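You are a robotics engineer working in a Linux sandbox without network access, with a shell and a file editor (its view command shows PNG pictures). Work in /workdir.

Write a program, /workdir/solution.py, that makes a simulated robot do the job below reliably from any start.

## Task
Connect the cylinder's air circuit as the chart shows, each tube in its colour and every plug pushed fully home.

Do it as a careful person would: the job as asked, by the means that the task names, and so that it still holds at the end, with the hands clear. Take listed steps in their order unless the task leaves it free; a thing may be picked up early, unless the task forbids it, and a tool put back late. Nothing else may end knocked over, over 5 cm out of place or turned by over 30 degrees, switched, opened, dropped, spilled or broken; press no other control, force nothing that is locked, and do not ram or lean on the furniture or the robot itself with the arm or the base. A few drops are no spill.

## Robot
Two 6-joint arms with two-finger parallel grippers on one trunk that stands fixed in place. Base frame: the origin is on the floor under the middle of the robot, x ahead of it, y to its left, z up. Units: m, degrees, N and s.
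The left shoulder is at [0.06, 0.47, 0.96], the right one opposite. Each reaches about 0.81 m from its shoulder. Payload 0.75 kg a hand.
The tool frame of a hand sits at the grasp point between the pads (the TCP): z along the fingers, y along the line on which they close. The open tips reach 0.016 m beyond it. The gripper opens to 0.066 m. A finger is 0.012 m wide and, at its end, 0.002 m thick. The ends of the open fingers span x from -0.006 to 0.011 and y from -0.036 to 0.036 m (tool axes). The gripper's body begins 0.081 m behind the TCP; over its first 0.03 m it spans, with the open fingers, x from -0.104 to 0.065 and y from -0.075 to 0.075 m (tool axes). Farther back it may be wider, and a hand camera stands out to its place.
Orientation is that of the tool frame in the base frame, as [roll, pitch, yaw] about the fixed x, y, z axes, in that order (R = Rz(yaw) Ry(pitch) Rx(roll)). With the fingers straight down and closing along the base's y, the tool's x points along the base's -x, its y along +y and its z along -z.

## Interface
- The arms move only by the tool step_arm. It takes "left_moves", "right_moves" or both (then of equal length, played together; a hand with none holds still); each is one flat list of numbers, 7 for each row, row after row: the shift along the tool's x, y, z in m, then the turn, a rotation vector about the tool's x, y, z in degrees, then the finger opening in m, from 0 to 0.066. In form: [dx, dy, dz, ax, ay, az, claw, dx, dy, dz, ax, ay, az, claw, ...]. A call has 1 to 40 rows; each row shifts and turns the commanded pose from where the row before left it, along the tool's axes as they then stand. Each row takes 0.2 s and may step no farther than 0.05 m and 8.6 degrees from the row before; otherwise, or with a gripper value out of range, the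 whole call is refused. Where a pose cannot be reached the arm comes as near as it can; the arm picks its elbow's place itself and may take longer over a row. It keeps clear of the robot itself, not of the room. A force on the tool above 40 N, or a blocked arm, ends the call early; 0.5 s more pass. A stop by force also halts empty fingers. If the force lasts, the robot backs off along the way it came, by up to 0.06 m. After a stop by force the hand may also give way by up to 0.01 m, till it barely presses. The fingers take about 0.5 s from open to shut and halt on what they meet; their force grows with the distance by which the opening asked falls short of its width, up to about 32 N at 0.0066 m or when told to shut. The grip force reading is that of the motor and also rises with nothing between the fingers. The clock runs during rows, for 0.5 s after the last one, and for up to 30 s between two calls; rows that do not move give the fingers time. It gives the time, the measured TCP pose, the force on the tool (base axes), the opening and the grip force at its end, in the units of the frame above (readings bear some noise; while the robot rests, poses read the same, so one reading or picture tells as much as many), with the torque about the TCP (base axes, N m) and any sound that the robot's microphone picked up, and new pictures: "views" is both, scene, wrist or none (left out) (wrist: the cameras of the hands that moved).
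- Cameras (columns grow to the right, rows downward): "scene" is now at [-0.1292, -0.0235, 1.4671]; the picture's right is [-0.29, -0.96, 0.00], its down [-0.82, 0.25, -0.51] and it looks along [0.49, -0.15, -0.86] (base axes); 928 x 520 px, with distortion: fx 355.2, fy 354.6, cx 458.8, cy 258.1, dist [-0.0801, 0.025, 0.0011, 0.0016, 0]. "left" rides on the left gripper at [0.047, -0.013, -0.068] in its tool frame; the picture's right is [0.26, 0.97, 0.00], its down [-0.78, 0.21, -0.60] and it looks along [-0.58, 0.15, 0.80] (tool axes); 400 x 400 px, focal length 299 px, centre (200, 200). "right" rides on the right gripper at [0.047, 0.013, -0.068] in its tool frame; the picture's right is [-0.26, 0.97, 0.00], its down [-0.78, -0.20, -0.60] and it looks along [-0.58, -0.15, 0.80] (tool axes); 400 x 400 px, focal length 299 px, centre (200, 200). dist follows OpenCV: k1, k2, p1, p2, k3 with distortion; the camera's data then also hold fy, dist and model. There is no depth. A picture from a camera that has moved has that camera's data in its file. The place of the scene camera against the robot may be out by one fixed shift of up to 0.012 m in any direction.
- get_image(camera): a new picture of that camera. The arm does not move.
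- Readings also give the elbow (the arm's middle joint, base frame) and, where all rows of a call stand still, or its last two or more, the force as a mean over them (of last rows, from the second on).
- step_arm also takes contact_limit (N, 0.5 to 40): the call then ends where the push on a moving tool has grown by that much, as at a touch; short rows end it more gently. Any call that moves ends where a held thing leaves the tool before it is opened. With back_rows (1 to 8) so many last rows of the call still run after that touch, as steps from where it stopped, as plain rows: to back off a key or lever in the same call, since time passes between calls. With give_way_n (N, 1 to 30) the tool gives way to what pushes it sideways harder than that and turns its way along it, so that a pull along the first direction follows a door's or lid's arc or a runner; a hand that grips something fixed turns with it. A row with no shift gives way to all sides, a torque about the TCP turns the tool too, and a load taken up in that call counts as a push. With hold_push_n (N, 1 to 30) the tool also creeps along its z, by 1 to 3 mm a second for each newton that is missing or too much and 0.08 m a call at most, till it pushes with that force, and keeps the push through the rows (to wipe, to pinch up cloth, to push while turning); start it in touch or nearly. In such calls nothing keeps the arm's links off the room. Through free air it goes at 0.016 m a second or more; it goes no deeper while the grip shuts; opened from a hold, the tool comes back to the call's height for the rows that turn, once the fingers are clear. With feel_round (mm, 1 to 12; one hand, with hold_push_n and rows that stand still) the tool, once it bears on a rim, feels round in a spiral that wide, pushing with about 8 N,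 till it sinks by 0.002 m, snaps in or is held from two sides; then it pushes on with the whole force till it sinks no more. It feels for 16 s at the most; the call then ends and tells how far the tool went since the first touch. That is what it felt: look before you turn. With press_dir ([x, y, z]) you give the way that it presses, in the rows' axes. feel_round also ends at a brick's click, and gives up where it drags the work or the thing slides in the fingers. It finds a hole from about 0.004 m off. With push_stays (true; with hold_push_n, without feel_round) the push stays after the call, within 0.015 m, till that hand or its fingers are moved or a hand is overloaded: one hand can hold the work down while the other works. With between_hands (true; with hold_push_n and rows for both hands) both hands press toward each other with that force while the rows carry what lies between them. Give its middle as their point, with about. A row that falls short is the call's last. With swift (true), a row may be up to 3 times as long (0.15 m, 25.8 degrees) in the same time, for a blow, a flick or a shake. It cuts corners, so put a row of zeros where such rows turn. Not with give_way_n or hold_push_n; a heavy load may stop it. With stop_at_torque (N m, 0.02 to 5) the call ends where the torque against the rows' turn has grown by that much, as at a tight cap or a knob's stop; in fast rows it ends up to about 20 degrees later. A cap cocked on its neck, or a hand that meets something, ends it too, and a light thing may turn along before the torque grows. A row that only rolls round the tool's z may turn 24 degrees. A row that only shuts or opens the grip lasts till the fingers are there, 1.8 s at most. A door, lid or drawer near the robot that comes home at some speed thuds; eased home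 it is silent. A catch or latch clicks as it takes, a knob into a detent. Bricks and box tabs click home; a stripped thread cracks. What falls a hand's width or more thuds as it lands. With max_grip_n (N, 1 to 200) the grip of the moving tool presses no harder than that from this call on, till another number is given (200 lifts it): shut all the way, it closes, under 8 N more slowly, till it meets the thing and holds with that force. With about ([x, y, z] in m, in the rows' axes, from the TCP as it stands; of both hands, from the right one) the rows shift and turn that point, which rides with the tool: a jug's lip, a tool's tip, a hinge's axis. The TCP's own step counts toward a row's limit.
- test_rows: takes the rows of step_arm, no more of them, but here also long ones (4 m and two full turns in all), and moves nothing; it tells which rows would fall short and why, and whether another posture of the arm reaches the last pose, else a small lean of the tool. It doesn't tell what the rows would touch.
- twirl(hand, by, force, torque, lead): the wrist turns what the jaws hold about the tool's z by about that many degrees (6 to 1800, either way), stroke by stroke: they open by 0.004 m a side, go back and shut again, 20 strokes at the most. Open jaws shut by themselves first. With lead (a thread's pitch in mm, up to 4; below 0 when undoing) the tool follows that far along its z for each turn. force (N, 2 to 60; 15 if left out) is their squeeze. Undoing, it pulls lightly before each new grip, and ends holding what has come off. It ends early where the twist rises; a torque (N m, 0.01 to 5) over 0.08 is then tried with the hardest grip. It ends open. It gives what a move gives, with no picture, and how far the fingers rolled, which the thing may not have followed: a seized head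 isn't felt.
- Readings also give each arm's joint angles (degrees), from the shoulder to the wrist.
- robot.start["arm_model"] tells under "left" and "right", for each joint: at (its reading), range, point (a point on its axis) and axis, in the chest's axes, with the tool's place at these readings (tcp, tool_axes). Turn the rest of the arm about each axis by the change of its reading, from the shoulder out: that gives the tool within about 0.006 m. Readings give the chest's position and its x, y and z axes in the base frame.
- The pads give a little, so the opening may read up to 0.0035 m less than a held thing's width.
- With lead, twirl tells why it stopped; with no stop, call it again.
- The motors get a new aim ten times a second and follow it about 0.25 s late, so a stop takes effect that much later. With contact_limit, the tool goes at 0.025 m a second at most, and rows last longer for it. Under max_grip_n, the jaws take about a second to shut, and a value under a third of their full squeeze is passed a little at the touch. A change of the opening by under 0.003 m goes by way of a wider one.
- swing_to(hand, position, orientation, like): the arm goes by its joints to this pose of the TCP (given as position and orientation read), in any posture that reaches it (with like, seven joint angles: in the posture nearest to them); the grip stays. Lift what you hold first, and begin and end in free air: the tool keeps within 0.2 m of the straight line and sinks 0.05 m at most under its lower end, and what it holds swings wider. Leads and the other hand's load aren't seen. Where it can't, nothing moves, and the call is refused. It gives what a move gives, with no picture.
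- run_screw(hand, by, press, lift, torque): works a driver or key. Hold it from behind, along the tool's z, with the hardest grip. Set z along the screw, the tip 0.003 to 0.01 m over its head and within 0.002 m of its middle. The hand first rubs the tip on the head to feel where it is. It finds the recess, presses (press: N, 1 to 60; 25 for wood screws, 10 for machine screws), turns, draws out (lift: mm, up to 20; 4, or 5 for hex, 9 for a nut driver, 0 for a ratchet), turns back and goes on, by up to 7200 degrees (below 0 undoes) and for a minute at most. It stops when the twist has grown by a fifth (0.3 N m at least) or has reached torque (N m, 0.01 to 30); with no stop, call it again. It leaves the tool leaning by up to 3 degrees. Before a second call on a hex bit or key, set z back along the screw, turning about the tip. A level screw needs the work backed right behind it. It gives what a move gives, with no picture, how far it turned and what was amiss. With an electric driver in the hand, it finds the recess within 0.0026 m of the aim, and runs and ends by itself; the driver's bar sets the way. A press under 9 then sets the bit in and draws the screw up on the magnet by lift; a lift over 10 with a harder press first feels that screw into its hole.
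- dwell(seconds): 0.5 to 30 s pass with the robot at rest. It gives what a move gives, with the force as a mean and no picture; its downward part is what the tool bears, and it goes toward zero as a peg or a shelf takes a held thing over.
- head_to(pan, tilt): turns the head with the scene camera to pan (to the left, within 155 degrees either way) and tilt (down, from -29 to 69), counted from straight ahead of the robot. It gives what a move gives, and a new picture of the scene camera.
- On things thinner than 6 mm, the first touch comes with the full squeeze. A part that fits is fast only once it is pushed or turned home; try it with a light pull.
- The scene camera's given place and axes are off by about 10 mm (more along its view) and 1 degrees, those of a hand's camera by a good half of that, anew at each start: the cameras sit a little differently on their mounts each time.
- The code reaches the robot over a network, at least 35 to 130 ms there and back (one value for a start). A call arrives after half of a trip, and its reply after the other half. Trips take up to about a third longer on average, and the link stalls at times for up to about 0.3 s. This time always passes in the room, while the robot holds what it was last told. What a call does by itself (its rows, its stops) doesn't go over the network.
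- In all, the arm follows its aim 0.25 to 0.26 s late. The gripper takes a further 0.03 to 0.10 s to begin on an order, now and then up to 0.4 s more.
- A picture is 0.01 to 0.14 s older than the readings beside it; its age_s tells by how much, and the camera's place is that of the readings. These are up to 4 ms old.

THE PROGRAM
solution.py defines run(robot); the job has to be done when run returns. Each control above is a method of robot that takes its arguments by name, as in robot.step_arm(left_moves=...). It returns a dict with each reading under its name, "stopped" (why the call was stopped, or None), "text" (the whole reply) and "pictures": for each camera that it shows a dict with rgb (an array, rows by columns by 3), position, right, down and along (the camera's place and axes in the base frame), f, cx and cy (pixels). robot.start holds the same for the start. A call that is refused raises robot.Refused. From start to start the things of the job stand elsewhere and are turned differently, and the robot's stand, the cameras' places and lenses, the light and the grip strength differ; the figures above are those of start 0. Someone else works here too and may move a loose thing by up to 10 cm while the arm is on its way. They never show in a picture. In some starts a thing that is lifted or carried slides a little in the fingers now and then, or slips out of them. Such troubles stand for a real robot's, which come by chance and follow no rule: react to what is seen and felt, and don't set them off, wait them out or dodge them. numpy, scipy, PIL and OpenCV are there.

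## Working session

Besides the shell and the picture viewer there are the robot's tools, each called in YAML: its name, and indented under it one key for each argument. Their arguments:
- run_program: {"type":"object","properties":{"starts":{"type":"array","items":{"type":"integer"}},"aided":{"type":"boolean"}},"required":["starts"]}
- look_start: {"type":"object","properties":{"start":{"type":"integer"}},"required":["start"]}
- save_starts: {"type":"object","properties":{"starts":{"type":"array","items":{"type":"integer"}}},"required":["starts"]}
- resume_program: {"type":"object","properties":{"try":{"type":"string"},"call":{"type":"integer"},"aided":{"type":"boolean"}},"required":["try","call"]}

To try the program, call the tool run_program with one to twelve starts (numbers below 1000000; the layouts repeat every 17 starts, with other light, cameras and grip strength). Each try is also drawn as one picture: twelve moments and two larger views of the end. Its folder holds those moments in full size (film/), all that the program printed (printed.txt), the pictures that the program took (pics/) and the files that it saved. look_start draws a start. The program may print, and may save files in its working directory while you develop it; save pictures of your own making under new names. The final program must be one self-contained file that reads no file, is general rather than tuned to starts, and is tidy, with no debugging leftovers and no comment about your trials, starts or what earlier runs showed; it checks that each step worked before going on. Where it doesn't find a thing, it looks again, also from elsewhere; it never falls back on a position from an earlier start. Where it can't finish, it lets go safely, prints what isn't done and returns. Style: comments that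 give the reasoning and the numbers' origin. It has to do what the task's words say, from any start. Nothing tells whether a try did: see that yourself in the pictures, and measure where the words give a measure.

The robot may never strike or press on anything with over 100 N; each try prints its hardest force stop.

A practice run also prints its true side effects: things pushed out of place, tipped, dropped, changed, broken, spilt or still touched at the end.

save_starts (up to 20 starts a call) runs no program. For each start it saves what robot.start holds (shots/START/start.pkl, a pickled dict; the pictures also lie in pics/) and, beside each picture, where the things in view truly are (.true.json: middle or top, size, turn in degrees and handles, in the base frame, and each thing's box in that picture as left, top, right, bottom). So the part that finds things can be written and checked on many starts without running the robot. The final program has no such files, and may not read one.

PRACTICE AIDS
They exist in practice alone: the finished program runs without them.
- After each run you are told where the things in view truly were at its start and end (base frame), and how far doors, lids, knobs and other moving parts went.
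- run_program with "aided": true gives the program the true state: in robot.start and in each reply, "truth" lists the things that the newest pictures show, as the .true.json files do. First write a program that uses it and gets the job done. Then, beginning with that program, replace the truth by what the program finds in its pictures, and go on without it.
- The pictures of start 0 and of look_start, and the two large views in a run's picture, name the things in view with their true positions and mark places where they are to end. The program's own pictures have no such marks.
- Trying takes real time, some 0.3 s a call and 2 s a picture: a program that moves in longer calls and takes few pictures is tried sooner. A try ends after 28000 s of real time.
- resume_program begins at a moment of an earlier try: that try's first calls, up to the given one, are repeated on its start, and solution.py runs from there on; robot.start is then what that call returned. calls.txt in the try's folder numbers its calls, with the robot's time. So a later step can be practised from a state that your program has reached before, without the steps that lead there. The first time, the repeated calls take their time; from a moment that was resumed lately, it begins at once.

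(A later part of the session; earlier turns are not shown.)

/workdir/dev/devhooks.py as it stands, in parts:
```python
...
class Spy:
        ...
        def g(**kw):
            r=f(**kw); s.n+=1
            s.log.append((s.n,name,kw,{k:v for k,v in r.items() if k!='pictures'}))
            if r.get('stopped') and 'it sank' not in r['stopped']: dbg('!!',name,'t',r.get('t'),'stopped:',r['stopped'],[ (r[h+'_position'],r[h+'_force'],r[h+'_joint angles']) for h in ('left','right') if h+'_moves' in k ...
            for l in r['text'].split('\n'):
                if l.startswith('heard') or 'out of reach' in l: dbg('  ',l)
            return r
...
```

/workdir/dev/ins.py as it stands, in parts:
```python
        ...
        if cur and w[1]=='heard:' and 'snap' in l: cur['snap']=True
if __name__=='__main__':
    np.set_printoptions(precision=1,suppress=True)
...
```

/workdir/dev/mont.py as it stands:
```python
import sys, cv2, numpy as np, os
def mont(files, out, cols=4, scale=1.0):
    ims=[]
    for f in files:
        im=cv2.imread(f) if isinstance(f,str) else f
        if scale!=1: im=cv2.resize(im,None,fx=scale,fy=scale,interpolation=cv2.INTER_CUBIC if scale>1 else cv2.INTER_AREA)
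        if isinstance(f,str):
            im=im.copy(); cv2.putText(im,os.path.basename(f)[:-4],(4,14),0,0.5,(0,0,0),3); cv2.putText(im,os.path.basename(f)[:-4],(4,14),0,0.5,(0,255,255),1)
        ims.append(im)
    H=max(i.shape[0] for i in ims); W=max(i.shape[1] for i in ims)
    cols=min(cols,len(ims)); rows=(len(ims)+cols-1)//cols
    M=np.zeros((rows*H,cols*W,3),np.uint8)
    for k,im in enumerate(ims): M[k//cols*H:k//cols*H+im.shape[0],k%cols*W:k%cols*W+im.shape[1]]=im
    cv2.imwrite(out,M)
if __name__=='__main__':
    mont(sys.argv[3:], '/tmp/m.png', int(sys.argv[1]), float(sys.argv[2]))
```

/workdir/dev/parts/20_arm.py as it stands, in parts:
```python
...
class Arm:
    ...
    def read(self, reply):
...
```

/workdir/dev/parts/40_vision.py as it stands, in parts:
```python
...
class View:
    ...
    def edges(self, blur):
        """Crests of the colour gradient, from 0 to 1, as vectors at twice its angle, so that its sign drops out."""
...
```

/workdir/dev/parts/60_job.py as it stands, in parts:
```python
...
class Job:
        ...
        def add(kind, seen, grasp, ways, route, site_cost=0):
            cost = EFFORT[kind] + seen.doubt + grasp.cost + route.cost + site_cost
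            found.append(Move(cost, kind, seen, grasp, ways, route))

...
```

```bash
cd /workdir; R=runs/026_start125; python3 dev/mont.py 3 1.2 $R/d299_portA.jpg $R/d301_portA.jpg $R/d303_portA.jpg $R/d314_portA.jpg $R/d316_portA.jpg $R/d318_portA.jpg $R/d382_portA.jpg $R/d384_portA.jpg $R/d386_portA.jpg; sed -n 185,195p $R/dbg.txt | cut -c1-200;  sed -n 240,256p $R/dbg.txt | cut -c1-200
```

```text
289   near 1.24 0.42 [-1.3 -1.9 -0.6] yaw 110->111 pitch 4
294   down [-0.5  0.9  1.8] [-2.5  0.5  6.4]
297   held 0.43 gap 0.0115 ahead 2.6 deep 4.3 y 0.5 slant 55 side 1
299   held 0.47 gap 0.0115 ahead 2.8 deep 3.4 y 0.6 slant 56 side 0
299   port A 0.49 [-2.5  1.9  1.5] tip [-6.7 35.6 19.8] tilt [-0.2  0.8]
301   held 0.49 gap 0.0115 ahead 2.8 deep 3.3 y 0.6 slant 55 side 0
301   port A 0.46 [ 0.7  0.1 -1. ] tip [-2.2 25.5  4.5] tilt [-0.4  0.7]
303   held 0.46 gap 0.0115 ahead 2.6 deep 3.6 y 0.6 slant 54 side 0
303   port A 0.54 [-0.3 -0.7  0.3] tip [1.2 1.1 3.5] tilt [ 1.  -1.6]
307   settled [0.5 0.1 2.7]
308   touch [ 1.4 -1.3 -1. ] [-2.2  4.3  7.3]
377   down [-1.2  1.3  1.3] [-3.9  3.1  7.8]
380   held 0.53 gap 0.0117 ahead 1.0 deep 3.8 y 0.3 slant 54 side 0
382   held 0.48 gap 0.0115 ahead 1.2 deep 2.8 y 0.4 slant 54 side -0
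382   port A 0.46 [3.6 1.5 0.8] tip [-13.2  35.7  19.1] tilt [ 0.2 -0.3]
384   held 0.49 gap 0.0115 ahead 1.0 deep 3.4 y 0.4 slant 54 side -0
384   port A 0.48 [ 0.6  0.2 -0.9] tip [-3.6 23.3  6.1] tilt [-0.6  0.6]
386   held 0.45 gap 0.0115 ahead 1.1 deep 3.1 y 0.4 slant 53 side -0
386   port A 0.46 [-0.  -0.5  0.5] tip [1.5 1.8 2.3] tilt [ 0.  -0.5]
387   settled [ 0.1 -0.7  3.6]
388   touch [ 1.3 -2.5 -1. ] [-1.3  2.6  7.5]
389   felt [ 1.7 -4.4 -7.6] [-1.1  2.5  2.5] : it sank and bears again, or is
390   bear 9 0 [-0.1  0.1 -0.2] [ 4.2 -0.2  7.3]
391   bear 12 0 [ 0.2  0.5 -1.1] [-0.2 -0.7 13. ]
392    heard: snap
392   bear 12 9 [ 1.3  0.6 -6. ] [-2.4  1.1 14.9]
399 chart 0.40 [260. -92. -51.] 2 M14* 0.82 M1 0.29 M4* 0.81 M2* 0.83 C* 0.81 R* 0.81 P2* 0.80 P1* 0.82 B 0.49 A* 0.85
399 scene blue 0.0 (104,-248) 100; 0.0 (154,-242) 100; 5.7 (-4,168) -170; 7.5 (31,175) 10; 8.6 (127,153) -100; 10.4 (55,218) -90;
```

View /tmp/m.png

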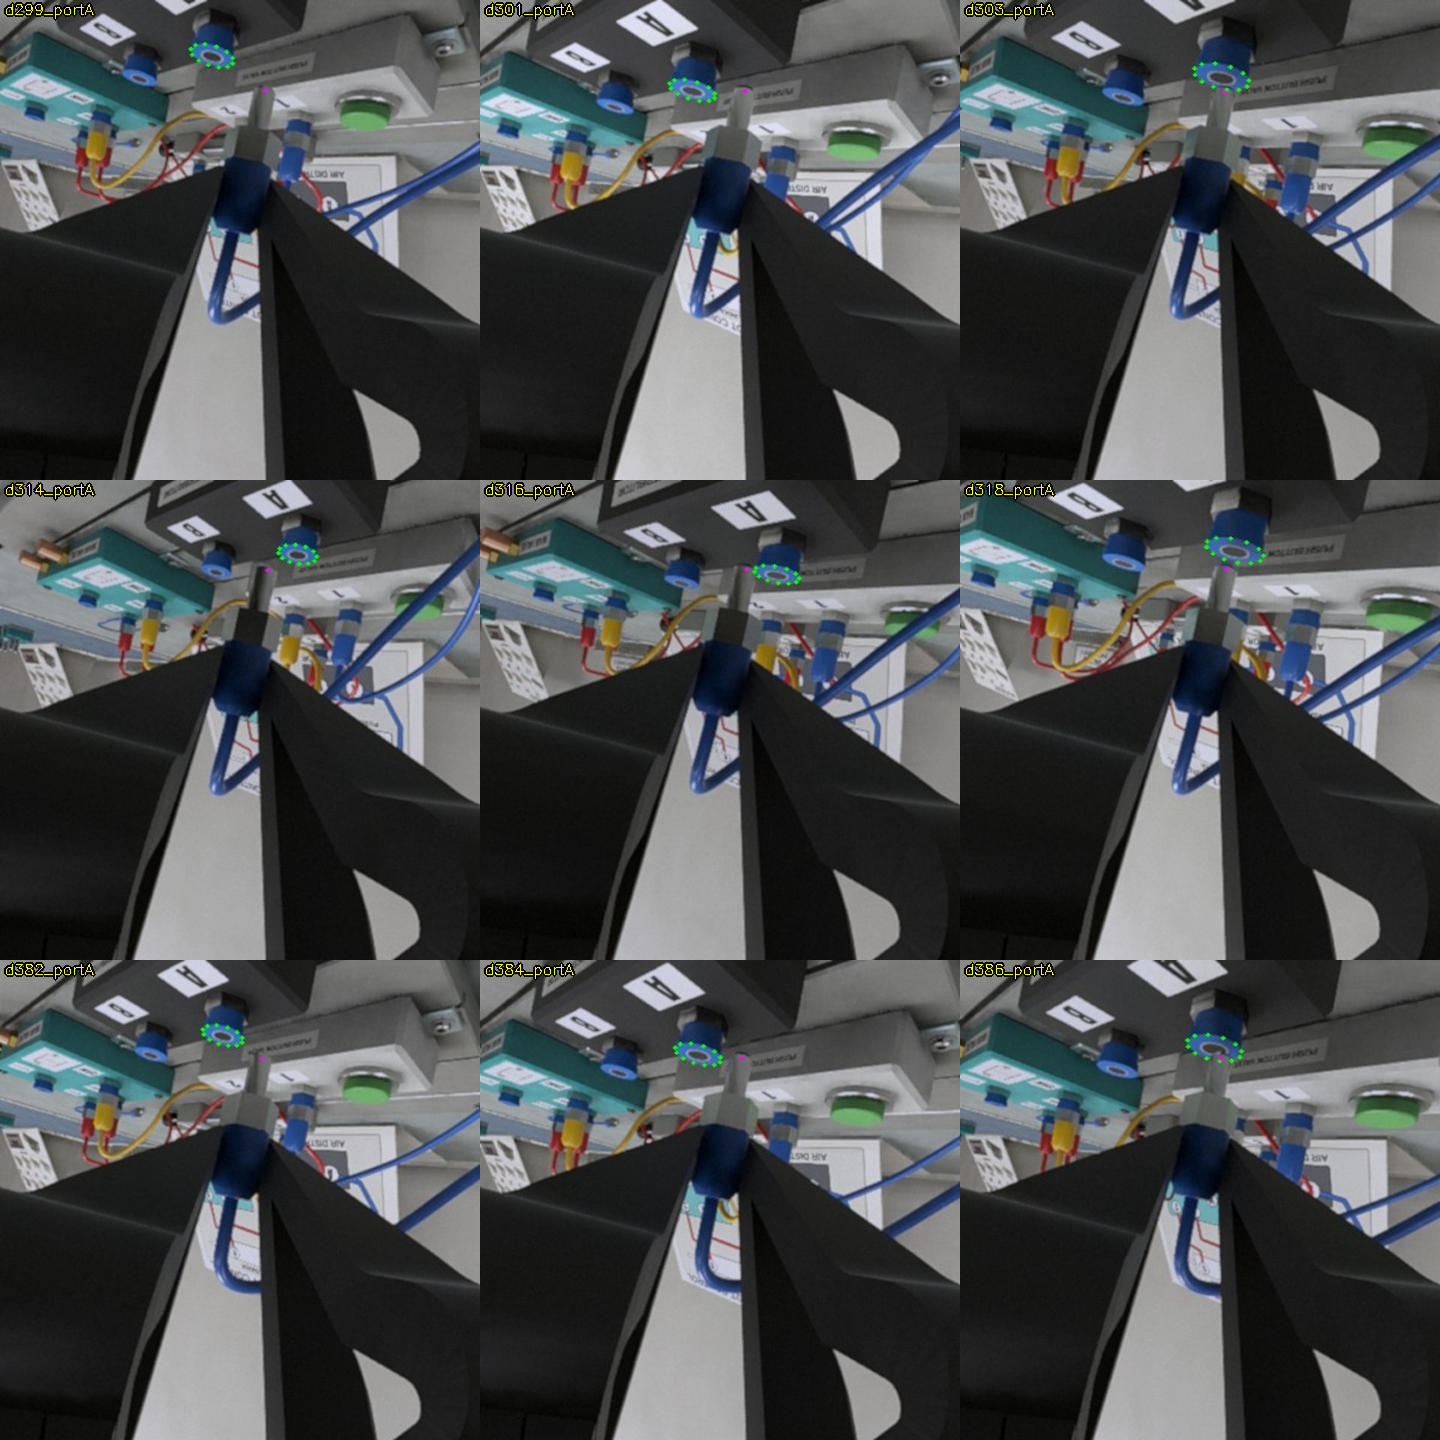

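```bash
cd /workdir; grep -v 'shift\|chart\|  bear\|  pull\|settled\|heard' runs/026_start129/dbg.txt | sed -n 50,235p | cut -c1-190
```

```text
150   near 1.25 0.39 [-3.4 -1.3 -1.8] yaw -120->-115 pitch -2
150   grasp ('left', 105, False, 0, 0, 0, 0.026, 0.003)
152   near 1.21 0.48 [-0.3 -0.7  2. ] yaw -115->-115 pitch -0
154   down [-0.7 -0.6  0.1] [-6.6  1.8  2.4]
157   held 0.31 gap 0.0134 ahead -4.2 deep 0.8 y 0.5 slant 99 side 1
157   put down (array([-50., 290.]), -115) 0.0134
166 scene red 0.0 (-45,297) -100; 9.3 (118,-101) 20; 4.7 (-60,502) -140; 4.8 (-7,544) 40;
166 MOVE red plug in left C 1.4 ('left', 55, False, 0, 0, 0, 0.026, 0.003) [-45.5 297.  -44.7] (array([ 34. , 360.3]), 110)
168   near 1.25 0.43 [-5.5 -6.2  2.7] yaw -100->-106 pitch 4
168   grasp ('left', 55, False, 0, 0, 0, 0.026, 0.003)
170   near 1.25 0.46 [ 1.3  0.5 -0.6] yaw -106->-105 pitch 3
173   down [ 1.4 -0.6 11.7] [-1.8  2.4 17.5]
177 scene red 0.0 (-45,297) -105; 9.1 (118,-101) 20; 5.2 (-34,422) -50; 5.3 (-38,531) 50;
179 scene red 0.1 (207,-116) 130; 6.4 (127,-98) -19;
181 scene red 0.0 (-50,289) -105; 4.3 (-69,495) -140; 5.3 (-32,413) -50; 5.8 (-74,461) 130; 6.8 (-9,559) 59; 6.9 (-55,450) 110;
186 scene red 0.0 (55,-93) -140; 0.0 (233,-31) 20; 0.0 (244,-19) 50; 1.4 (91,-56) 50; 4.6 (89,-147) -149; 5.6 (124,-120) -140;
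188 scene red 0.0 (203,-5) -140; 5.6 (88,-140) -149; 3.9 (259,47) 40; 4.7 (236,-3) -109; 7.7 (60,-138) 170; 9.3 (137,-106) 40;
191 MOVE red plug in left C 5.7 ('left', 55, False, 0, 0, 0, 0.026, 0.003) [-69.  495.1 -44.7] (array([ 34. , 360.3]), 110)
193   near 0.75 0.22 [ 22.   29.4 -17. ] yaw -140->40 pitch -5
193   near 0.74 0.23 [ 2.4  4.8 -1.7] yaw -140->73 pitch 11
193   near 0.74 0.22 [ -6.1 -19.3 -18.9] yaw -140->-108 pitch -38
197 scene red 0.0 (-49,296) -105; 9.1 (118,-101) 20; 5.1 (-38,531) 50; 5.2 (-34,422) -50; 10.4 (238,-50) 29;
199 scene red 0.0 (206,-114) 130; 4.9 (127,-99) -19; 7.7 (95,-111) 170; 11.9 (-46,279) -100;
201 scene red 0.0 (-49,288) -105; 14.8 (-65,503) -149; 5.2 (-42,510) -130; 5.5 (-34,414) -50; 6.1 (-15,550) 59; 6.2 (-74,475) -120;
206 scene red 0.0 (231,-32) 20; 0.0 (55,-93) -140; 0.3 (243,-20) 50; 0.4 (89,-57) 50; 3.9 (88,-147) -149; 5.1 (61,-37) 140;
208 scene red 0.0 (202,-6) -140; 6.1 (98,-143) 0; 3.8 (257,40) 29; 6.8 (60,-140) 170; 9.3 (119,-121) 40; 2.6 (206,-39) -130;
211 MOVE red plug in left C 6.5 ('left', 55, False, 0, 0, 0, 0.026, 0.003) [-38.5 531.3 -44.7] (array([ 34. , 360.3]), 110)
213   near 0.73 0.24 [-28.1 -23.9 -13.5] yaw 50->70 pitch 64
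213   near 0.73 0.21 [-34.6 -44.9 -10.7] yaw 50->-104 pitch -31
213   near 0.70 0.22 [ 12.    2.5 -11.7] yaw 50->47 pitch 49
217 scene red 0.0 (-49,296) -105; 9.0 (118,-101) 20; 5.3 (-34,422) -50; 15.4 (-38,531) 50; 10.4 (238,-50) 29;
219 scene red 4.8 (125,-98) -19; 0.0 (202,-116) 140;
221 scene red 0.0 (-49,288) -105; 14.7 (-67,495) -140; 5.1 (-44,508) -130; 5.3 (-33,412) -50; 5.6 (-17,549) 59; 15.7 (-36,527) 50;
226 scene red 0.0 (232,-30) 20; 0.0 (53,-92) -140; 0.6 (243,-13) 59; 0.9 (87,-56) 50; 3.4 (81,-144) -69; 5.6 (126,-119) -140;
228 scene red 0.0 (201,-5) -140; 5.2 (90,-140) -149; 6.6 (57,-133) 150; 4.4 (258,46) 40; 8.3 (105,-134) -130; 6.3 (246,4) 40;
231 MOVE red plug in left C 6.5 ('left', 55, False, 0, 0, 0, 0.026, 0.003) [-44.3 508.1 -44.7] (array([ 34. , 360.3]), 110)
233   near 0.76 0.23 [ 13.2  16.1 -12.3] yaw -130->-132 pitch 51
233   near 0.72 0.25 [ 23.5  42.5 -25.5] yaw -130->59 pitch -26
237 scene red 0.0 (-49,296) -105; 9.4 (118,-101) 20; 5.1 (-34,422) -50; 15.3 (-38,531) 50;
239 scene red 1.0 (206,-115) 130; 5.0 (127,-99) -19; 7.4 (82,-121) -170; 13.3 (-45,280) -100;
241 scene red 0.0 (-50,288) -105; 14.2 (-69,493) -140; 5.2 (-36,421) 90; 15.3 (-42,510) -130; 5.6 (-22,526) 29; 6.0 (-14,551) 59;
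246 scene red 0.0 (201,-42) -160; 0.0 (54,-94) -140; 0.0 (82,-73) -80; 0.0 (247,-21) 20; 3.6 (87,-148) -149; 4.5 (64,-35) 130;
248 scene red 0.0 (203,-4) -140; 6.2 (91,-139) -149; 4.0 (257,45) 40; 8.0 (59,-139) 170; 8.3 (124,-120) -130; 7.2 (238,-5) 40;
251 MOVE red plug in left C 6.5 ('left', 55, False, 0, 0, 0, 0.026, 0.003) [-34.  422.4 -44.7] (array([ 34. , 360.3]), 110)
253   near 0.77 0.22 [-17.2  14.8 -20.7] yaw -50->125 pitch 8
257 scene red 0.0 (-49,296) -105; 9.2 (118,-101) 20; 15.1 (-34,422) -50; 15.3 (-38,531) 50;
257 MOVE red lay down left C 10.4 ('left', 90, False, 0, 0, 0, 0.026, 0.003) [-49.6 296.9 -44.7] (array([ 34. , 360.3]), 110)
259   near 1.24 0.43 [-2.5 -1.8 -2.3] yaw -106->-106 pitch -4
259   grasp ('left', 90, False, 0, 0, 0, 0.026, 0.003)
261   near 1.19 0.42 [0.4 0.3 2. ] yaw -106->-105 pitch -1
262   down [ 0.9 -0.7 12.6] [-4.   1.5 15.8]
266 scene red 0.0 (-49,296) -106; 9.1 (118,-101) 20; 15.1 (-34,422) -50; 15.4 (-38,531) 50;
266 MOVE red plug in left M4 11.7 ('left', 52, False, -10, 0, 0, 0.026, 0.003) [-49.6 296.9 -44.7] (array([-27.8, 263.3]), 100)
268   near 1.26 0.47 [-1.6 -5.9  2.5] yaw -106->-106 pitch 4
268   grasp ('left', 52, False, -10, 0, 0, 0.026, 0.003)
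270   near 1.29 0.48 [ 1.4  0.6 -0.1] yaw -106->-107 pitch 3
273   down [ 0.3 -0.8 11.9] [-1.   3.1 20.2]
277 scene red 0.0 (-45,297) -106; 9.3 (118,-101) 20; 15.1 (-38,531) 50; 15.3 (-34,422) -50;
277 MOVE red plug in left C 2.7 ('left', 52, False, 10, 0, 0, 0.026, 0.003) [-45.5 297.  -44.7] (array([ 34. , 360.3]), 110)
279   near 1.24 0.42 [-5.1 -6.7  2.4] yaw -106->-107 pitch 5
279   grasp ('left', 52, False, 10, 0, 0, 0.026, 0.003)
281   near 1.27 0.45 [1.2 1.3 0.1] yaw -107->-105 pitch 4
284   down [1.5 0.5 1. ] [-0.6  1.4  9.4]
287   held 0.49 gap 0.0115 ahead 3.6 deep 6.0 y -0.1 slant 49 side -1
292   held 0.46 gap 0.0115 ahead 4.1 deep 4.3 y 0.0 slant 52 side -2
292   port C 0.57 [-1.6 -0.1  3.7] tip [-14.7  35.6   9.5] tilt [-3.7  1.2]
294   held 0.48 gap 0.0115 ahead 3.9 deep 4.9 y -0.0 slant 50 side -1
294   port C 0.62 [-0.1  0.9 -0.2] tip [-2.2 21.4  6.3] tilt [ 2.2 -1.1]
296   held 0.47 gap 0.0115 ahead 4.2 deep 4.1 y 0.0 slant 52 side -1
296   port C 0.67 [-0.5 -0.7 -0.2] tip [-1.  -1.1  7.4] tilt [-1.1  1. ]
302   touch [-0.2 -0.6 -2.2] [-2.4  0.2  1.9]
303   felt [ 2.8 -1.6 -8.4] [-0.9  0.3 -1.8] : it sank and bears again, or is
313 scene red 0.0 (67,368) 110; 9.1 (118,-101) 20;
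313 MOVE red plug in left M4 0.0 ('left', 55, False, 0, 0, 0, 0.026, 0.003) [ 67.7 368.1 -44.7] None
315   near 1.25 0.47 [-4.8 -3.3 -1.3] yaw 110->117 pitch 3
315   grasp ('left', 55, False, -10, 0, 0, 0.026, 0.003)
317   near 1.26 0.50 [-0.4  0.6 -0.1] yaw 117->117 pitch 3
324   down [1.2 0.8 2.2] [-5.7  1.5  9.1]
327   held 0.46 gap 0.0115 ahead 2.7 deep 5.5 y 0.3 slant 57 side 0
329   held 0.47 gap 0.0115 ahead 2.8 deep 5.1 y 0.1 slant 60 side -0
329   port M4 0.53 [1.  1.  1.3] tip [-9.6 41.  20.1] tilt [-3.4  6. ]
331   held 0.44 gap 0.0115 ahead 3.0 deep 5.7 y -0.1 slant 63 side -1
331   port M4 0.45 [ 1.6 -0.9 -0.1] tip [-3.4 25.5  5.9] tilt [-2.6  3.5]
333   held 0.50 gap 0.0115 ahead 2.8 deep 5.2 y 0.0 slant 61 side -1
333   port M4 0.45 [ 0.4  0.1 -0.3] tip [ 1.  -0.4  5.4] tilt [ 0.5 -2.2]
336   touch [-1.1 -1.3 -0.5] [-5.6  4.5  5.8]
337   felt [ 2.4 -2.1 -6.6] [ 0.5 -0.2  1.2] : it sank and bears again, or is
346 scene yellow 0.0 (-23,-229) 100; 0.0 (25,-221) 100;
346 MOVE yellow hand over left P2 5.1 ('right', 65, False, 0, 0, 0, 0.026, 0.003) [ -23.  -229.   -44.7] (array([ -3.8, 407.3]), 100)
348   near 1.16 0.50 [-2.6 -2.  -0.4] yaw 100->108 pitch 0
348   grasp ('right', 65, False, 0, 0, 0, 0.026, 0.003)
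350   near 1.19 0.58 [-0.2 -0.2 -0.7] yaw 108->108 pitch -1
352   down [-0.2 -0.3  0.1] [ 0.6 -0.2  1.4]
355   held 0.52 gap 0.0115 ahead 2.5 deep 5.7 y 0.0 slant 66 side 1
359   near 1.08 0.54 [ 20.2 -31.9  -2.2] yaw -180->103 pitch -84
361   near 1.21 0.54 [ 5.3 -7.9 -2.2] yaw 103->84 pitch -88
363   near 1.21 0.53 [-3.   3.9  0.5] yaw 84->117 pitch -81
365   near 1.21 0.59 [-1.7  7.3  2.8] yaw 117->104 pitch -85
367   near 1.22 0.56 [ 0.2 -0.3  0.2] yaw 104->104 pitch -86
369   near 1.24 0.53 [-0.8  1.   0.2] yaw 104->108 pitch -85
371   near 1.23 0.54 [-0.1  0.   0.1] yaw 108->107 pitch -85
375   held 0.49 gap 0.0112 ahead 4.2 deep 3.3 y 0.1 slant 62 side -0
387   held 0.44 gap 0.0115 ahead 4.2 deep 3.5 y 0.1 slant 63 side -0
387   port P2 0.61 [-2.1  2.3 -2.3] tip [-22.1  30.1  14.3] tilt [-10.6   7.6]
389   held 0.44 gap 0.0115 ahead 4.2 deep 3.7 y 0.0 slant 63 side -0
389   port P2 0.55 [ 0.8  0.6 -0.8] tip [-6.7 17.4 11.5] tilt [ 0.1 -0.8]
391   held 0.43 gap 0.0115 ahead 4.2 deep 3.3 y 0.1 slant 63 side -0
391   port P2 0.56 [-0.1 -0.3 -0.3] tip [-2.   2.7  4.8] tilt [-0.1  0.2]
397   touch [ 0.2 -0.8 -0.9] [-2.4  2.3  4.1]
398   felt [ 3.5 -1.2 -8.1] [-1.4  0.7  3.6] : it sank and bears again, or is
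408 scene yellow 0.0 (10,380) 160; 8.0 (133,108) -30; 10.3 (9,168) -50;
408 MOVE yellow plug in left M14 0.0 ('left', 55, False, 0, 0, 0, 0.026, 0.003) [ 10.  380.5 -44.7] None
410   near 1.16 0.45 [-8.3 -6.8  5. ] yaw 160->159 pitch -16
410   grasp ('left', 55, False, 0, 0, 0, 0.026, 0.003)
412   near 1.19 0.51 [-0.9 -0.1 -1.7] yaw 159->158 pitch -15
414   down [ 0.  -0.   0.6] [-0.1  0.4  1.8]
417   held 0.53 gap 0.0115 ahead 1.9 deep 6.7 y 0.1 slant 54 side -0
419   held 0.34 gap 0.0115 ahead 2.1 deep 6.5 y 0.2 slant 56 side -0
419   port M14 0.55 [ 0.9  0.3 -0.1] tip [-17.5  35.6  18.5] tilt [-1.3  1.4]
421   held 0.34 gap 0.0115 ahead 2.0 deep 6.7 y 0.2 slant 56 side -0
421   port M14 0.55 [ 1.4 -0.9 -0.9] tip [-6.1 22.4  6.2] tilt [-0.2  0.1]
423   held 0.36 gap 0.0115 ahead 2.1 deep 6.8 y 0.0 slant 56 side -1
423   port M14 0.60 [ 0.  -0.4  0.2] tip [0.8 0.5 4.9] tilt [-0.9 -0.2]
429   touch [ 0.4 -0.2 -2.4] [-4.7  5.6  5.6]
430   felt [ 1.6 -0.7 -7.6] [-2.2  1.2  2.2] : it sank and bears again, or is
439 scene blue 0.0 (-82,318) -109; 0.0 (-27,291) -109; 0.0 (102,-245) 90; 0.0 (153,-245) 90; 9.6 (247,-43) -109;
439 MOVE blue plug in left P1 0.0 ('left', 55, False, 0, 0, 0, 0.026, 0.003) [-82.9 318.5 -44.7] (array([ -3.8, 449.3]), 100)
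441   near 1.24 0.45 [-4.4 -5.8  2. ] yaw -110->-114 pitch 4
441   grasp ('left', 55, False, 0, 0, 0, 0.026, 0.003)
443   near 1.29 0.46 [1.7 0.3 0.3] yaw -114->-112 pitch 4
446   down [-0.2  0.9  1.3] [-4.2  2.1  9.7]
449   held 0.52 gap 0.0115 ahead 3.2 deep 5.2 y -0.2 slant 54 side -2
454   held 0.34 gap 0.0109 ahead 0.7 deep -9.6 y 2.1 slant 67 side 3
454   port P1 0.54 [0.2 1.7 2.7] tip [-4.9 29.2 11.8] tilt [-5.8 11.8]
456   held 0.32 gap 0.0109 ahead 0.7 deep -9.4 y 2.2 slant 66 side 3
456   port P1 0.47 [ 0.6 -0.2 -0.4] tip [-2.7 19.2 17.7] tilt [ 0.3 -0.9]
458   held 0.32 gap 0.0109 ahead 0.6 deep -9.4 y 2.2 slant 67 side 3
458   port P1 0.34 [-0.4 -0.3 -0.5] tip [-2.9  2.   6.1] tilt [-0.7  0.9]
463   touch [-2.  -0.2 -5.4] [-3.4  0.3  2.7]
468 !! step_arm t 870.7 stopped: stopped in row 8 (left hand): the held thing left the tool; the commanded pose is now the measured one [([0.5166, 0.1878, 0.8068], [1.5, -0.8, 3.3], [19.4, 3
473 RECHECK P1 [Way(cost=0.0, hand='left', slant=55, flipped=False)]
482 scene blue 2.0 (28,138) 140; 0.0 (44,407) 110; 0.0 (102,-245) 90; 0.0 (153,-245) 90;
482 MOVE blue plug in left P1 0.0 ('left', 55, False, 0, 0, 0, 0.026, 0.003) [ 44.7 407.6 -44.7] (array([ -3.8, 449.3]), 100)
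484   near 1.24 0.50 [-5.2 -3.8 -2.9] yaw 110->116 pitch 1
484   grasp ('left', 55, False, 0, 0, 0, 0.026, 0.003)
486   near 1.27 0.53 [-0.2  0.3  2.5] yaw 116->117 pitch 6
489   down [ 0.9 -0.   2.5] [ 1.1 -2.5 10.8]
492   held 0.48 gap 0.0115 ahead 3.9 deep 5.5 y 0.2 slant 60 side 0
497   held 0.44 gap 0.0115 ahead 3.9 deep 5.2 y 0.2 slant 60 side -0
497   port P1 0.48 [ 0.7 -0.   1.1] tip [-15.5  33.5  13.4] tilt [-5.8  6.7]
499   held 0.46 gap 0.0115 ahead 3.9 deep 5.3 y 0.1 slant 60 side -1
499   port P1 0.44 [0.1 0.4 0.8] tip [-1.6 21.5 14.9] tilt [-6.  6.]
501   held 0.38 gap 0.0115 ahead 3.8 deep 4.9 y 0.2 slant 58 side -0
501   port P1 0.26 [-0.7 -0.3 -0.8] tip [-1.6 -3.8  7.1] tilt [ 0.5 -0.4]
503   touch [ 1.1 -0.1 -2.3] [-3.9  2.4  4. ]
504   felt [ 3.  -3.1 -9.9] [-1.   1.1  3.2] : it sank and bears again, or is
513   loose 0.0 (102,-245) L 30; 0.0 (30,385)  0; 0.0 (153,-245) L 30; 9.2 (131,167)  0; 10.2 (11,177)  0; 5.6 (0,268)  0;
513 scene blue 0.0 (30,385) 180; 9.2 (131,167) 40; 10.2 (11,177) -59; 5.6 (0,268) 90;
513 MOVE blue plug in left A 1.2 ('left', 61, False, 0, 0, 0, 0.026, 0.003) [ 30.8 385.5 -44.7] None
515   near 1.28 0.53 [-6.4 -5.8  3. ] yaw 180->-170 pitch 5
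515   grasp ('left', 61, False, 0, 0, 0, 0.026, 0.003)
517   near 1.28 0.50 [ 0.5 -0.2 -0. ] yaw -170->-170 pitch 5
519   down [ 1.2 -0.2  0.2] [-7.6  0.7  1.2]
522   held 0.54 gap 0.0115 ahead 4.4 deep 5.9 y 0.1 slant 62 side -0
524   held 0.44 gap 0.0115 ahead 4.5 deep 5.2 y 0.1 slant 63 side -0
524   port A 0.78 [-4.3 -0.6 -1.4] tip [-13.7  31.1  30.7] tilt [-9.6  6.3]
526   held 0.48 gap 0.0115 ahead 4.5 deep 5.4 y 0.1 slant 62 side -0
526   port A 0.54 [ 1.7  0.2 -1.7] tip [-11.   21.    7.7] tilt [-1.   0.6]
528   held 0.47 gap 0.0115 ahead 4.5 deep 5.4 y 0.1 slant 62 side -1
528   port A 0.47 [ 0.3 -0.5  0.2] tip [-2.8  1.5  3.9] tilt [-0.5 -0.2]
532   touch [-0.   0.3 -1.5] [-3.9  3.7  8.6]
533   felt [ 1.4  0.1 -7.8] [ 2.  -1.3 -0.5] : it sank and bears again, or is
544 scene blue 0.0 (102,-245) 90; 0.0 (153,-245) 90; 4.4 (6,153) -130; 7.8 (2,185) -109; 8.8 (131,165) 40; 4.2 (47,228) 90;
544 MOVE blue plug in right M1 0.0 ('right', 55, False, 0, 0, 0, 0.026, 0.003) [ 102.3 -245.3  -44.7] (array([ -26., -374.]), -90)
546   near 1.15 0.53 [-4.1 -0.  -1.5] yaw 90->92 pitch -0
546   grasp ('right', 55, False, 0, 0, 0, 0.026, 0.003)
548   near 1.26 0.54 [-0.   0.5  0.4] yaw 92->92 pitch 3
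551   down [-0.4 -0.6  0.7] [-5.  -1.9  1. ]
554   held 0.47 gap 0.0115 ahead 4.0 deep 2.1 y -0.3 slant 62 side 3
559   held 0.42 gap 0.0115 ahead 4.1 deep 0.7 y -0.5 slant 63 side 4
559   port M1 0.61 [ 0.9 -2.6  0.3] tip [-12.4 -33.   14.8] tilt [-9.5 -4.8]
561   held 0.38 gap 0.0115 ahead 4.2 deep -0.5 y -1.0 slant 61 side 3
561   port M1 0.57 [-0.5  1.3 -0.6] tip [  1.2 -18.7  11.2] tilt [1.  1.3]
563   held 0.40 gap 0.0115 ahead 4.1 deep 0.7 y -0.5 slant 63 side 4
563   port M1 0.57 [0.1 0.2 0.1] tip [-1.8 -2.5  5.1] tilt [-1.1 -1.6]
567   touch [ 1.   0.6 -2.3] [-1.6 -1.4  3.2]
```

```bash
cd /workdir; R=runs/026_start129; ls $R/d17* $R/d44* $R/d45*; python3 dev/mont.py 3 1.1 $R/d168_near.jpg $R/d170_near.jpg $R/d281_near.jpg $R/d454_portP1.jpg $R/d456_portP1.jpg $R/d458_portP1.jpg
```

```text
runs/026_start129/d170_near.jpg
runs/026_start129/d177_scene_red.jpg
runs/026_start129/d179_scene_red.jpg
runs/026_start129/d441_near.jpg
runs/026_start129/d443_near.jpg
runs/026_start129/d454_portP1.jpg
runs/026_start129/d456_portP1.jpg
runs/026_start129/d458_portP1.jpg
```

View /tmp/m.png

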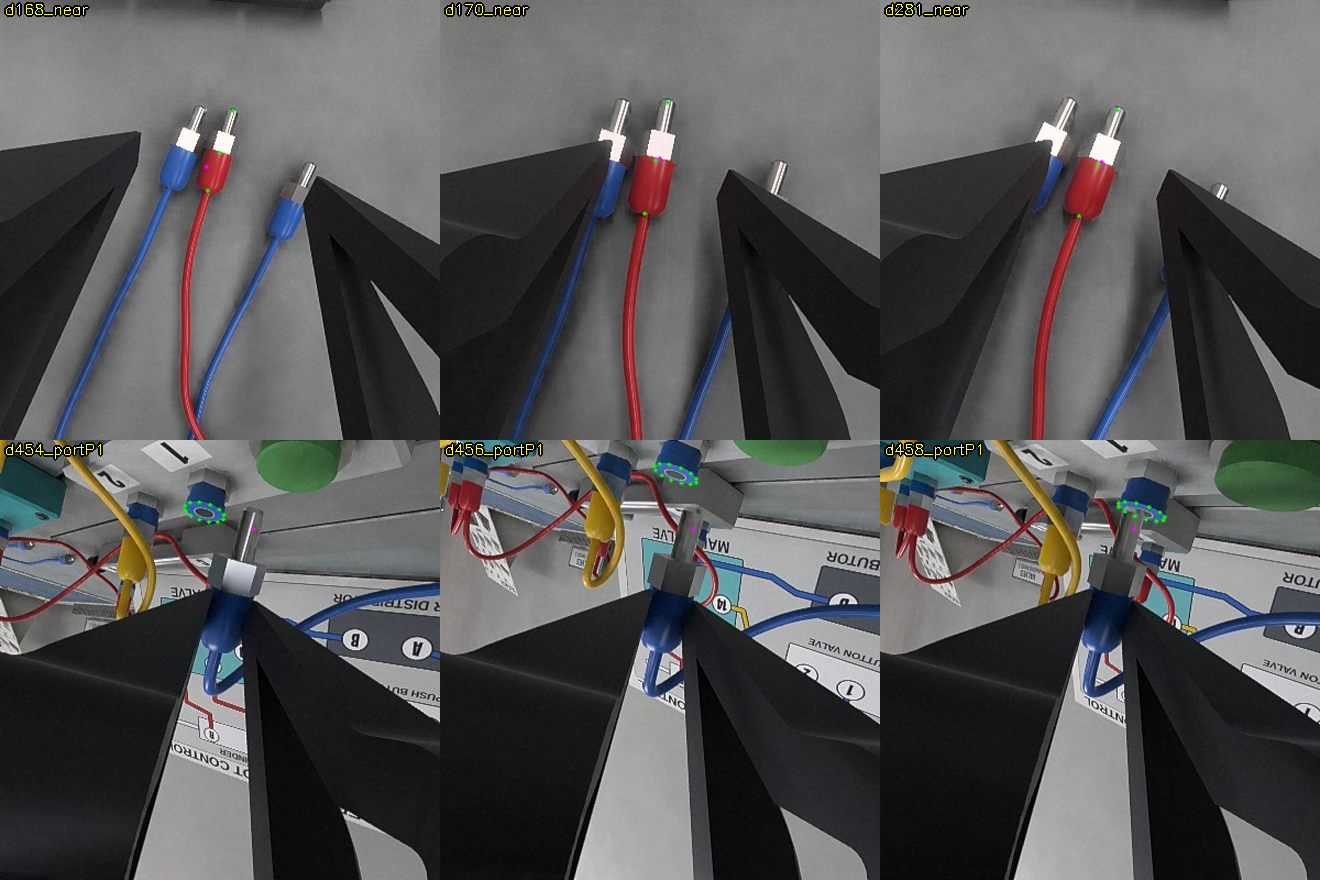

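```bash
cd /workdir; cat > /tmp/s1.py <<'E'
import sys; sys.argv=['x','023','024','025','026']
exec(open('/workdir/dev/ins.py').read().split("if __name__")[0])
np.set_printoptions(precision=1,suppress=True)
rows=[r for r in rows if r['felt'] is not None]
# first attempts only
seen=set()
for r in rows:
    k=(r['run'],r['port']); r['first']=k not in seen; seen.add(k)
print(len(rows),'first',sum(r['first'] for r in rows),'ok',sum(r['first'] and r['snap'] for r in rows),'later',sum(not r['first'] for r in rows),'ok',sum(r['snap'] and not r['first'] for r in rows))
for h in('left','right'):
  for p in sorted({r['port'] for r in rows}):
    s=[r for r in rows if r['h']==h and r['port']==p]
    if len(s)<3: continue
    ok=[r for r in s if r['snap']]
    quick=[r for r in ok if r['dt']<4.5]
    f=np.array([r['felt'] for r in ok]); t=np.array([r['touch'] for r in s])
    print(h,p,len(s),'ok',len(ok),'quick',len(quick),'touch',t.mean(0),t.std(0),'felt',f.mean(0),f.std(0),'q5 %.0f'%np.mean([r['q'][5] for r in s]),'slid',np.mean([r['felt'] for r in s if not r['snap']],0) if len(ok)<len(s) else '')
import matplotlib; matplotlib.use('Agg'); import matplotlib.pyplot as P
f,ax=P.subplots(2,3,figsize=(15,10))
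for i,h in enumerate(('left','right')):
    s=[r for r in rows if r['h']==h]
    for r in s:
        c='r' if not r['snap'] else 'g' if r['dt']<4.5 else 'b'
        ax[i,0].plot(r['touch'][1],r['touch'][0],'.',color=c)
        ax[i,1].plot(r['felt'][1],r['felt'][0],'.',color=c)
        ax[i,2].plot(r['dt'],r['touch'][2],'.',color=c)
    ax[i,0].set_title(h+' touch (aside,ahead)'); ax[i,1].set_title('felt'); ax[i,2].set_title('dt, touch z')
    for a in ax[i]: a.grid()
P.tight_layout(); P.savefig('/tmp/m.png',dpi=80)
E
python3 /tmp/s1.py
```

```text
424 first 357 ok 323 later 67 ok 33
left A 50 ok 36 quick 9 touch [ 1.6  0.1 -1.1] [0.8 0.9 1.2] felt [ 3.7  0.5 -9.7] [1.8 0.8 1.9] q5 -38 slid [ -1.2  -0.7 -12.1]
left C 36 ok 35 quick 6 touch [ 0.8 -0.2 -1.3] [0.9 0.6 1.3] felt [ 3.4  0.2 -8.7] [1.8 1.  1.8] q5 -11 slid [  6.5   7.7 -12.7]
left M14 5 ok 5 quick 1 touch [ 0.5  0.4 -1.2] [0.5 0.2 0.7] felt [ 4.3  1.  -8.4] [2.6 0.7 1.7] q5 -26 slid 
left M4 36 ok 33 quick 3 touch [ 1.2 -0.1 -1.3] [0.7 0.9 1.5] felt [ 3.4  0.3 -9.5] [2.1 1.1 2.1] q5 -5 slid [ -6.3   0.2 -11.9]
left P1 39 ok 36 quick 5 touch [ 1.2  0.2 -0.9] [0.8 0.7 1.5] felt [ 2.8  0.4 -9. ] [1.5 0.9 2. ] q5 -23 slid [  7.    9.3 -12.8]
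left P2 11 ok 5 quick 1 touch [ 1.8  0.1 -0.5] [1.  0.8 1.6] felt [ 4.6  0.9 -8.8] [1.7 0.4 1.1] q5 -38 slid [ -1.1  -0.1 -10.7]
left R 5 ok 5 quick 0 touch [ 0.8 -0.3 -1.8] [0.7 0.3 1. ] felt [ 3.6  0.1 -8.2] [1.1 1.1 1.8] q5 -15 slid 
right B 38 ok 37 quick 2 touch [ 1.2  0.2 -1.2] [0.9 0.6 1.8] felt [ 2.2 -0.7 -9.7] [1.7 0.7 1.6] q5 -7 slid [ 0.3 -0.8 -8.5]
right M1 35 ok 32 quick 2 touch [ 1.4 -0.  -1.1] [0.9 0.6 1.5] felt [ 1.   0.  -8.9] [1.6 0.6 1.6] q5 -32 slid [  6.8   6.2 -13. ]
right M14 29 ok 29 quick 4 touch [ 1.   0.2 -1.6] [0.7 0.5 1.1] felt [ 2.  -0.1 -9.8] [1.8 0.7 1.8] q5 -23 slid 
right M2 55 ok 36 quick 6 touch [ 1.3 -0.2 -1.2] [1.  0.9 1.6] felt [ 1.8 -0.1 -9.5] [1.8 0.9 1.6] q5 -30 slid [  3.8   2.3 -11.4]
right P2 40 ok 32 quick 2 touch [ 1.1  0.4 -1. ] [0.8 1.1 1.6] felt [ 1.3 -0.2 -8.9] [2.1 1.  1.9] q5 -6 slid [ 3.9 -0.4 -8.9]
right R 41 ok 31 quick 2 touch [ 0.9 -0.2 -1.2] [1.  0.9 1.3] felt [ 1.  -0.2 -8.4] [2.2 1.  1.6] q5 -16 slid [  4.8  -0.9 -13.1]Traceback (most recent call last):
  File "/tmp/s1.py", line 18, in <module>
    import matplotlib; matplotlib.use('Agg'); import matplotlib.pyplot as P
    ^^^^^^^^^^^^^^^^^
ModuleNotFoundError: No module named 'matplotlib'
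```

```bash
cd /workdir; cat dev/plot.py | head -30; cat > /tmp/s2.py <<'E'
import sys; sys.argv=['x','023','024','025','026']
exec(open('/workdir/dev/ins.py').read().split("if __name__")[0])
np.set_printoptions(precision=1,suppress=True)
seen=set()
for r in rows:
    k=(r['run'],r['port']); r['first']=k not in seen; seen.add(k)
def tab(name,f,edges,rs=rows):
    v=np.array([f(r) for r in rs]); ok=np.array([r['snap'] for r in rs])
    print(name,' | '.join('%g..%g: %d/%d'%(a,b,ok[(v>=a)&(v<b)].sum(),((v>=a)&(v<b)).sum()) for a,b in zip(edges,edges[1:])))
F=[r for r in rows if r['first']]
for nm,rs in(('all',rows),('first',F)):
    print(nm)
    tab('deep',lambda r:r['deep'],[-20,-5,-2,0,2,3,4,5,6,7,12],rs)
    tab('ahead',lambda r:r['ahead'],[-20,-2,0,1,2,3,4,5,6,12],rs)
    tab('slant',lambda r:r['sl'],[0,45,50,53,56,59,62,65,80],rs)
    tab('t ahead',lambda r:r['touch'][0],[-9,-1,0,.5,1,1.5,2,2.5,9],rs)
    tab('t aside',lambda r:r['touch'][1]*(1 if r['h']=='left' else -1),[-9,-1.5,-1,-.5,0,.5,1,1.5,9],rs)
    tab('t z',lambda r:r['touch'][2],[-9,-4,-3,-2,-1,0,1,2,9],rs)
    tab('q5',lambda r:r['q'][5],[-90,-40,-30,-20,-10,0,10,90],rs)
    tab('m',lambda r:min(r['m']),[0,.2,.3,.35,.4,.45,.5,.6,1],rs)
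ok=[r for r in rows if r['snap'] and r['felt'] is not None]
print(np.histogram([r['dt'] for r in ok],range(0,20)))
print(np.histogram([r['dt'] for r in rows if not r['snap'] and r['felt'] is not None],range(0,20)))
from collections import Counter
print(Counter((r['snap'],r['say'][:150]) for r in rows if r['felt'] is not None).most_common(4))
E
python3 /tmp/s2.py
```

```text
import numpy as np, cv2
def panel(series, title='', W=440, H=300):
    im=np.full((H,W,3),255,np.uint8)
    X=np.concatenate([np.asarray(s[0],float) for s in series]); Y=np.concatenate([np.asarray(s[1],float) for s in series])
    x0,x1,y0,y1=X.min(),X.max(),Y.min(),Y.max()
    if x1==x0: x1+=1
    if y1==y0: y1+=1
    f=lambda x,y:(int(40+(x-x0)/(x1-x0)*(W-55)),int(H-25-(y-y0)/(y1-y0)*(H-50)))
    for t in np.linspace(0,1,5):
        x=x0+t*(x1-x0); y=y0+t*(y1-y0)
        cv2.line(im,f(x,y0),f(x,y1),(225,225,225)); cv2.line(im,f(x0,y),f(x1,y),(225,225,225))
        cv2.putText(im,'%.3g'%x,(f(x,y0)[0]-12,H-8),0,0.35,(0,0,0)); cv2.putText(im,'%.3g'%y,(1,f(x0,y)[1]+3),0,0.35,(0,0,0))
    for (x,y),c in zip(series,[(200,0,0),(0,0,220),(0,150,0),(150,0,150),(0,150,200),(100,100,100)]*9):
        P=[f(a,b) for a,b in zip(x,y)]
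        for a,b in zip(P,P[1:]): cv2.line(im,a,b,c,1,cv2.LINE_AA)
        for a in P: cv2.circle(im,a,2,c,-1)
    cv2.putText(im,title,(45,14),0,0.45,(0,0,0)); return im
all
deep -20..-5: 1/3 | -5..-2: 3/7 | -2..0: 8/12 | 0..2: 14/17 | 2..3: 26/32 | 3..4: 75/89 | 4..5: 94/110 | 5..6: 106/116 | 6..7: 35/44 | 7..12: 12/17
ahead -20..-2: 0/2 | -2..0: 3/3 | 0..1: 11/14 | 1..2: 56/71 | 2..3: 115/132 | 3..4: 78/99 | 4..5: 68/76 | 5..6: 28/34 | 6..12: 15/16
slant 0..45: 1/2 | 45..50: 4/6 | 50..53: 12/16 | 53..56: 93/101 | 56..59: 136/152 | 59..62: 66/86 | 62..65: 33/39 | 65..80: 29/44
t ahead -9..-1: 3/3 | -1..0: 35/41 | 0..0.5: 65/75 | 0.5..1: 73/83 | 1..1.5: 84/96 | 1.5..2: 68/79 | 2..2.5: 29/45 | 2.5..9: 17/25
t aside -9..-1.5: 8/14 | -1.5..-1: 19/27 | -1..-0.5: 64/69 | -0.5..0: 102/117 | 0..0.5: 106/118 | 0.5..1: 46/57 | 1..1.5: 21/26 | 1.5..9: 8/19
t z -9..-4: 17/22 | -4..-3: 31/36 | -3..-2: 74/82 | -2..-1: 122/131 | -1..0: 76/96 | 0..1: 26/36 | 1..2: 17/28 | 2..9: 11/16
q5 -90..-40: 32/51 | -40..-30: 70/85 | -30..-20: 98/113 | -20..-10: 93/105 | -10..0: 31/37 | 0..10: 22/25 | 10..90: 28/31
m 0..0.2: 13/28 | 0.2..0.3: 15/28 | 0.3..0.35: 22/32 | 0.35..0.4: 33/37 | 0.4..0.45: 52/64 | 0.45..0.5: 81/88 | 0.5..0.6: 142/151 | 0.6..1: 16/19
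first
deep -20..-5: 1/3 | -5..-2: 3/5 | -2..0: 8/9 | 0..2: 12/14 | 2..3: 23/25 | 3..4: 71/77 | 4..5: 85/95 | 5..6: 97/102 | 6..7: 31/36 | 7..12: 7/9
ahead -20..-2: 0/0 | -2..0: 3/3 | 0..1: 6/8 | 1..2: 47/50 | 2..3: 106/116 | 3..4: 71/82 | 4..5: 64/72 | 5..6: 26/28 | 6..12: 15/16
slant 0..45: 0/0 | 45..50: 3/3 | 50..53: 12/13 | 53..56: 91/94 | 56..59: 130/142 | 59..62: 59/72 | 62..65: 27/31 | 65..80: 16/20
t ahead -9..-1: 1/1 | -1..0: 30/35 | 0..0.5: 59/61 | 0.5..1: 67/69 | 1..1.5: 76/82 | 1.5..2: 62/70 | 2..2.5: 29/40 | 2.5..9: 14/17
t aside -9..-1.5: 6/10 | -1.5..-1: 18/21 | -1..-0.5: 61/66 | -0.5..0: 93/100 | 0..0.5: 97/106 | 0.5..1: 38/44 | 1..1.5: 17/19 | 1.5..9: 8/9
t z -9..-4: 17/21 | -4..-3: 26/29 | -3..-2: 66/69 | -2..-1: 109/114 | -1..0: 68/77 | 0..1: 26/29 | 1..2: 16/24 | 2..9: 10/12
q5 -90..-40: 24/29 | -40..-30: 60/67 | -30..-20: 94/104 | -20..-10: 89/96 | -10..0: 29/33 | 0..10: 19/22 | 10..90: 23/24
m 0..0.2: 11/18 | 0.2..0.3: 8/14 | 0.3..0.35: 16/19 | 0.35..0.4: 28/29 | 0.4..0.45: 47/52 | 0.45..0.5: 75/81 | 0.5..0.6: 138/146 | 0.6..1: 15/16
(array([ 0,  0,  7, 23, 40, 40, 26, 47, 24, 20,  8, 17, 12,  9, 10,  6, 11,
       53,  3]), array([ 0,  1,  2,  3,  4,  5,  6,  7,  8,  9, 10, 11, 12, 13, 14, 15, 16,
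       17, 18, 19]))
(array([ 0,  0,  1,  1,  5,  1,  3,  3,  7, 10,  5,  7,  4,  6,  3,  2,  5,
        4,  1]), array([ 0,  1,  2,  3,  4,  5,  6,  7,  8,  9, 10, 11, 12, 13, 14, 15, 16,
       17, 18, 19]))
[((True, 'stopped in row 5 (right hand): it sank and bears again, or is held from two sides; the commanded pose is now the measured one'), 181), ((True, 'stopped in row 5 (left hand): it sank and bears again, or is held from two sides; the commanded pose is now the measured one'), 116), ((True, ''), 59), ((False, 'stopped in row 5 (right hand): it sank and bears again, or is held from two sides; the commanded pose is now the measured one'), 33)]
```

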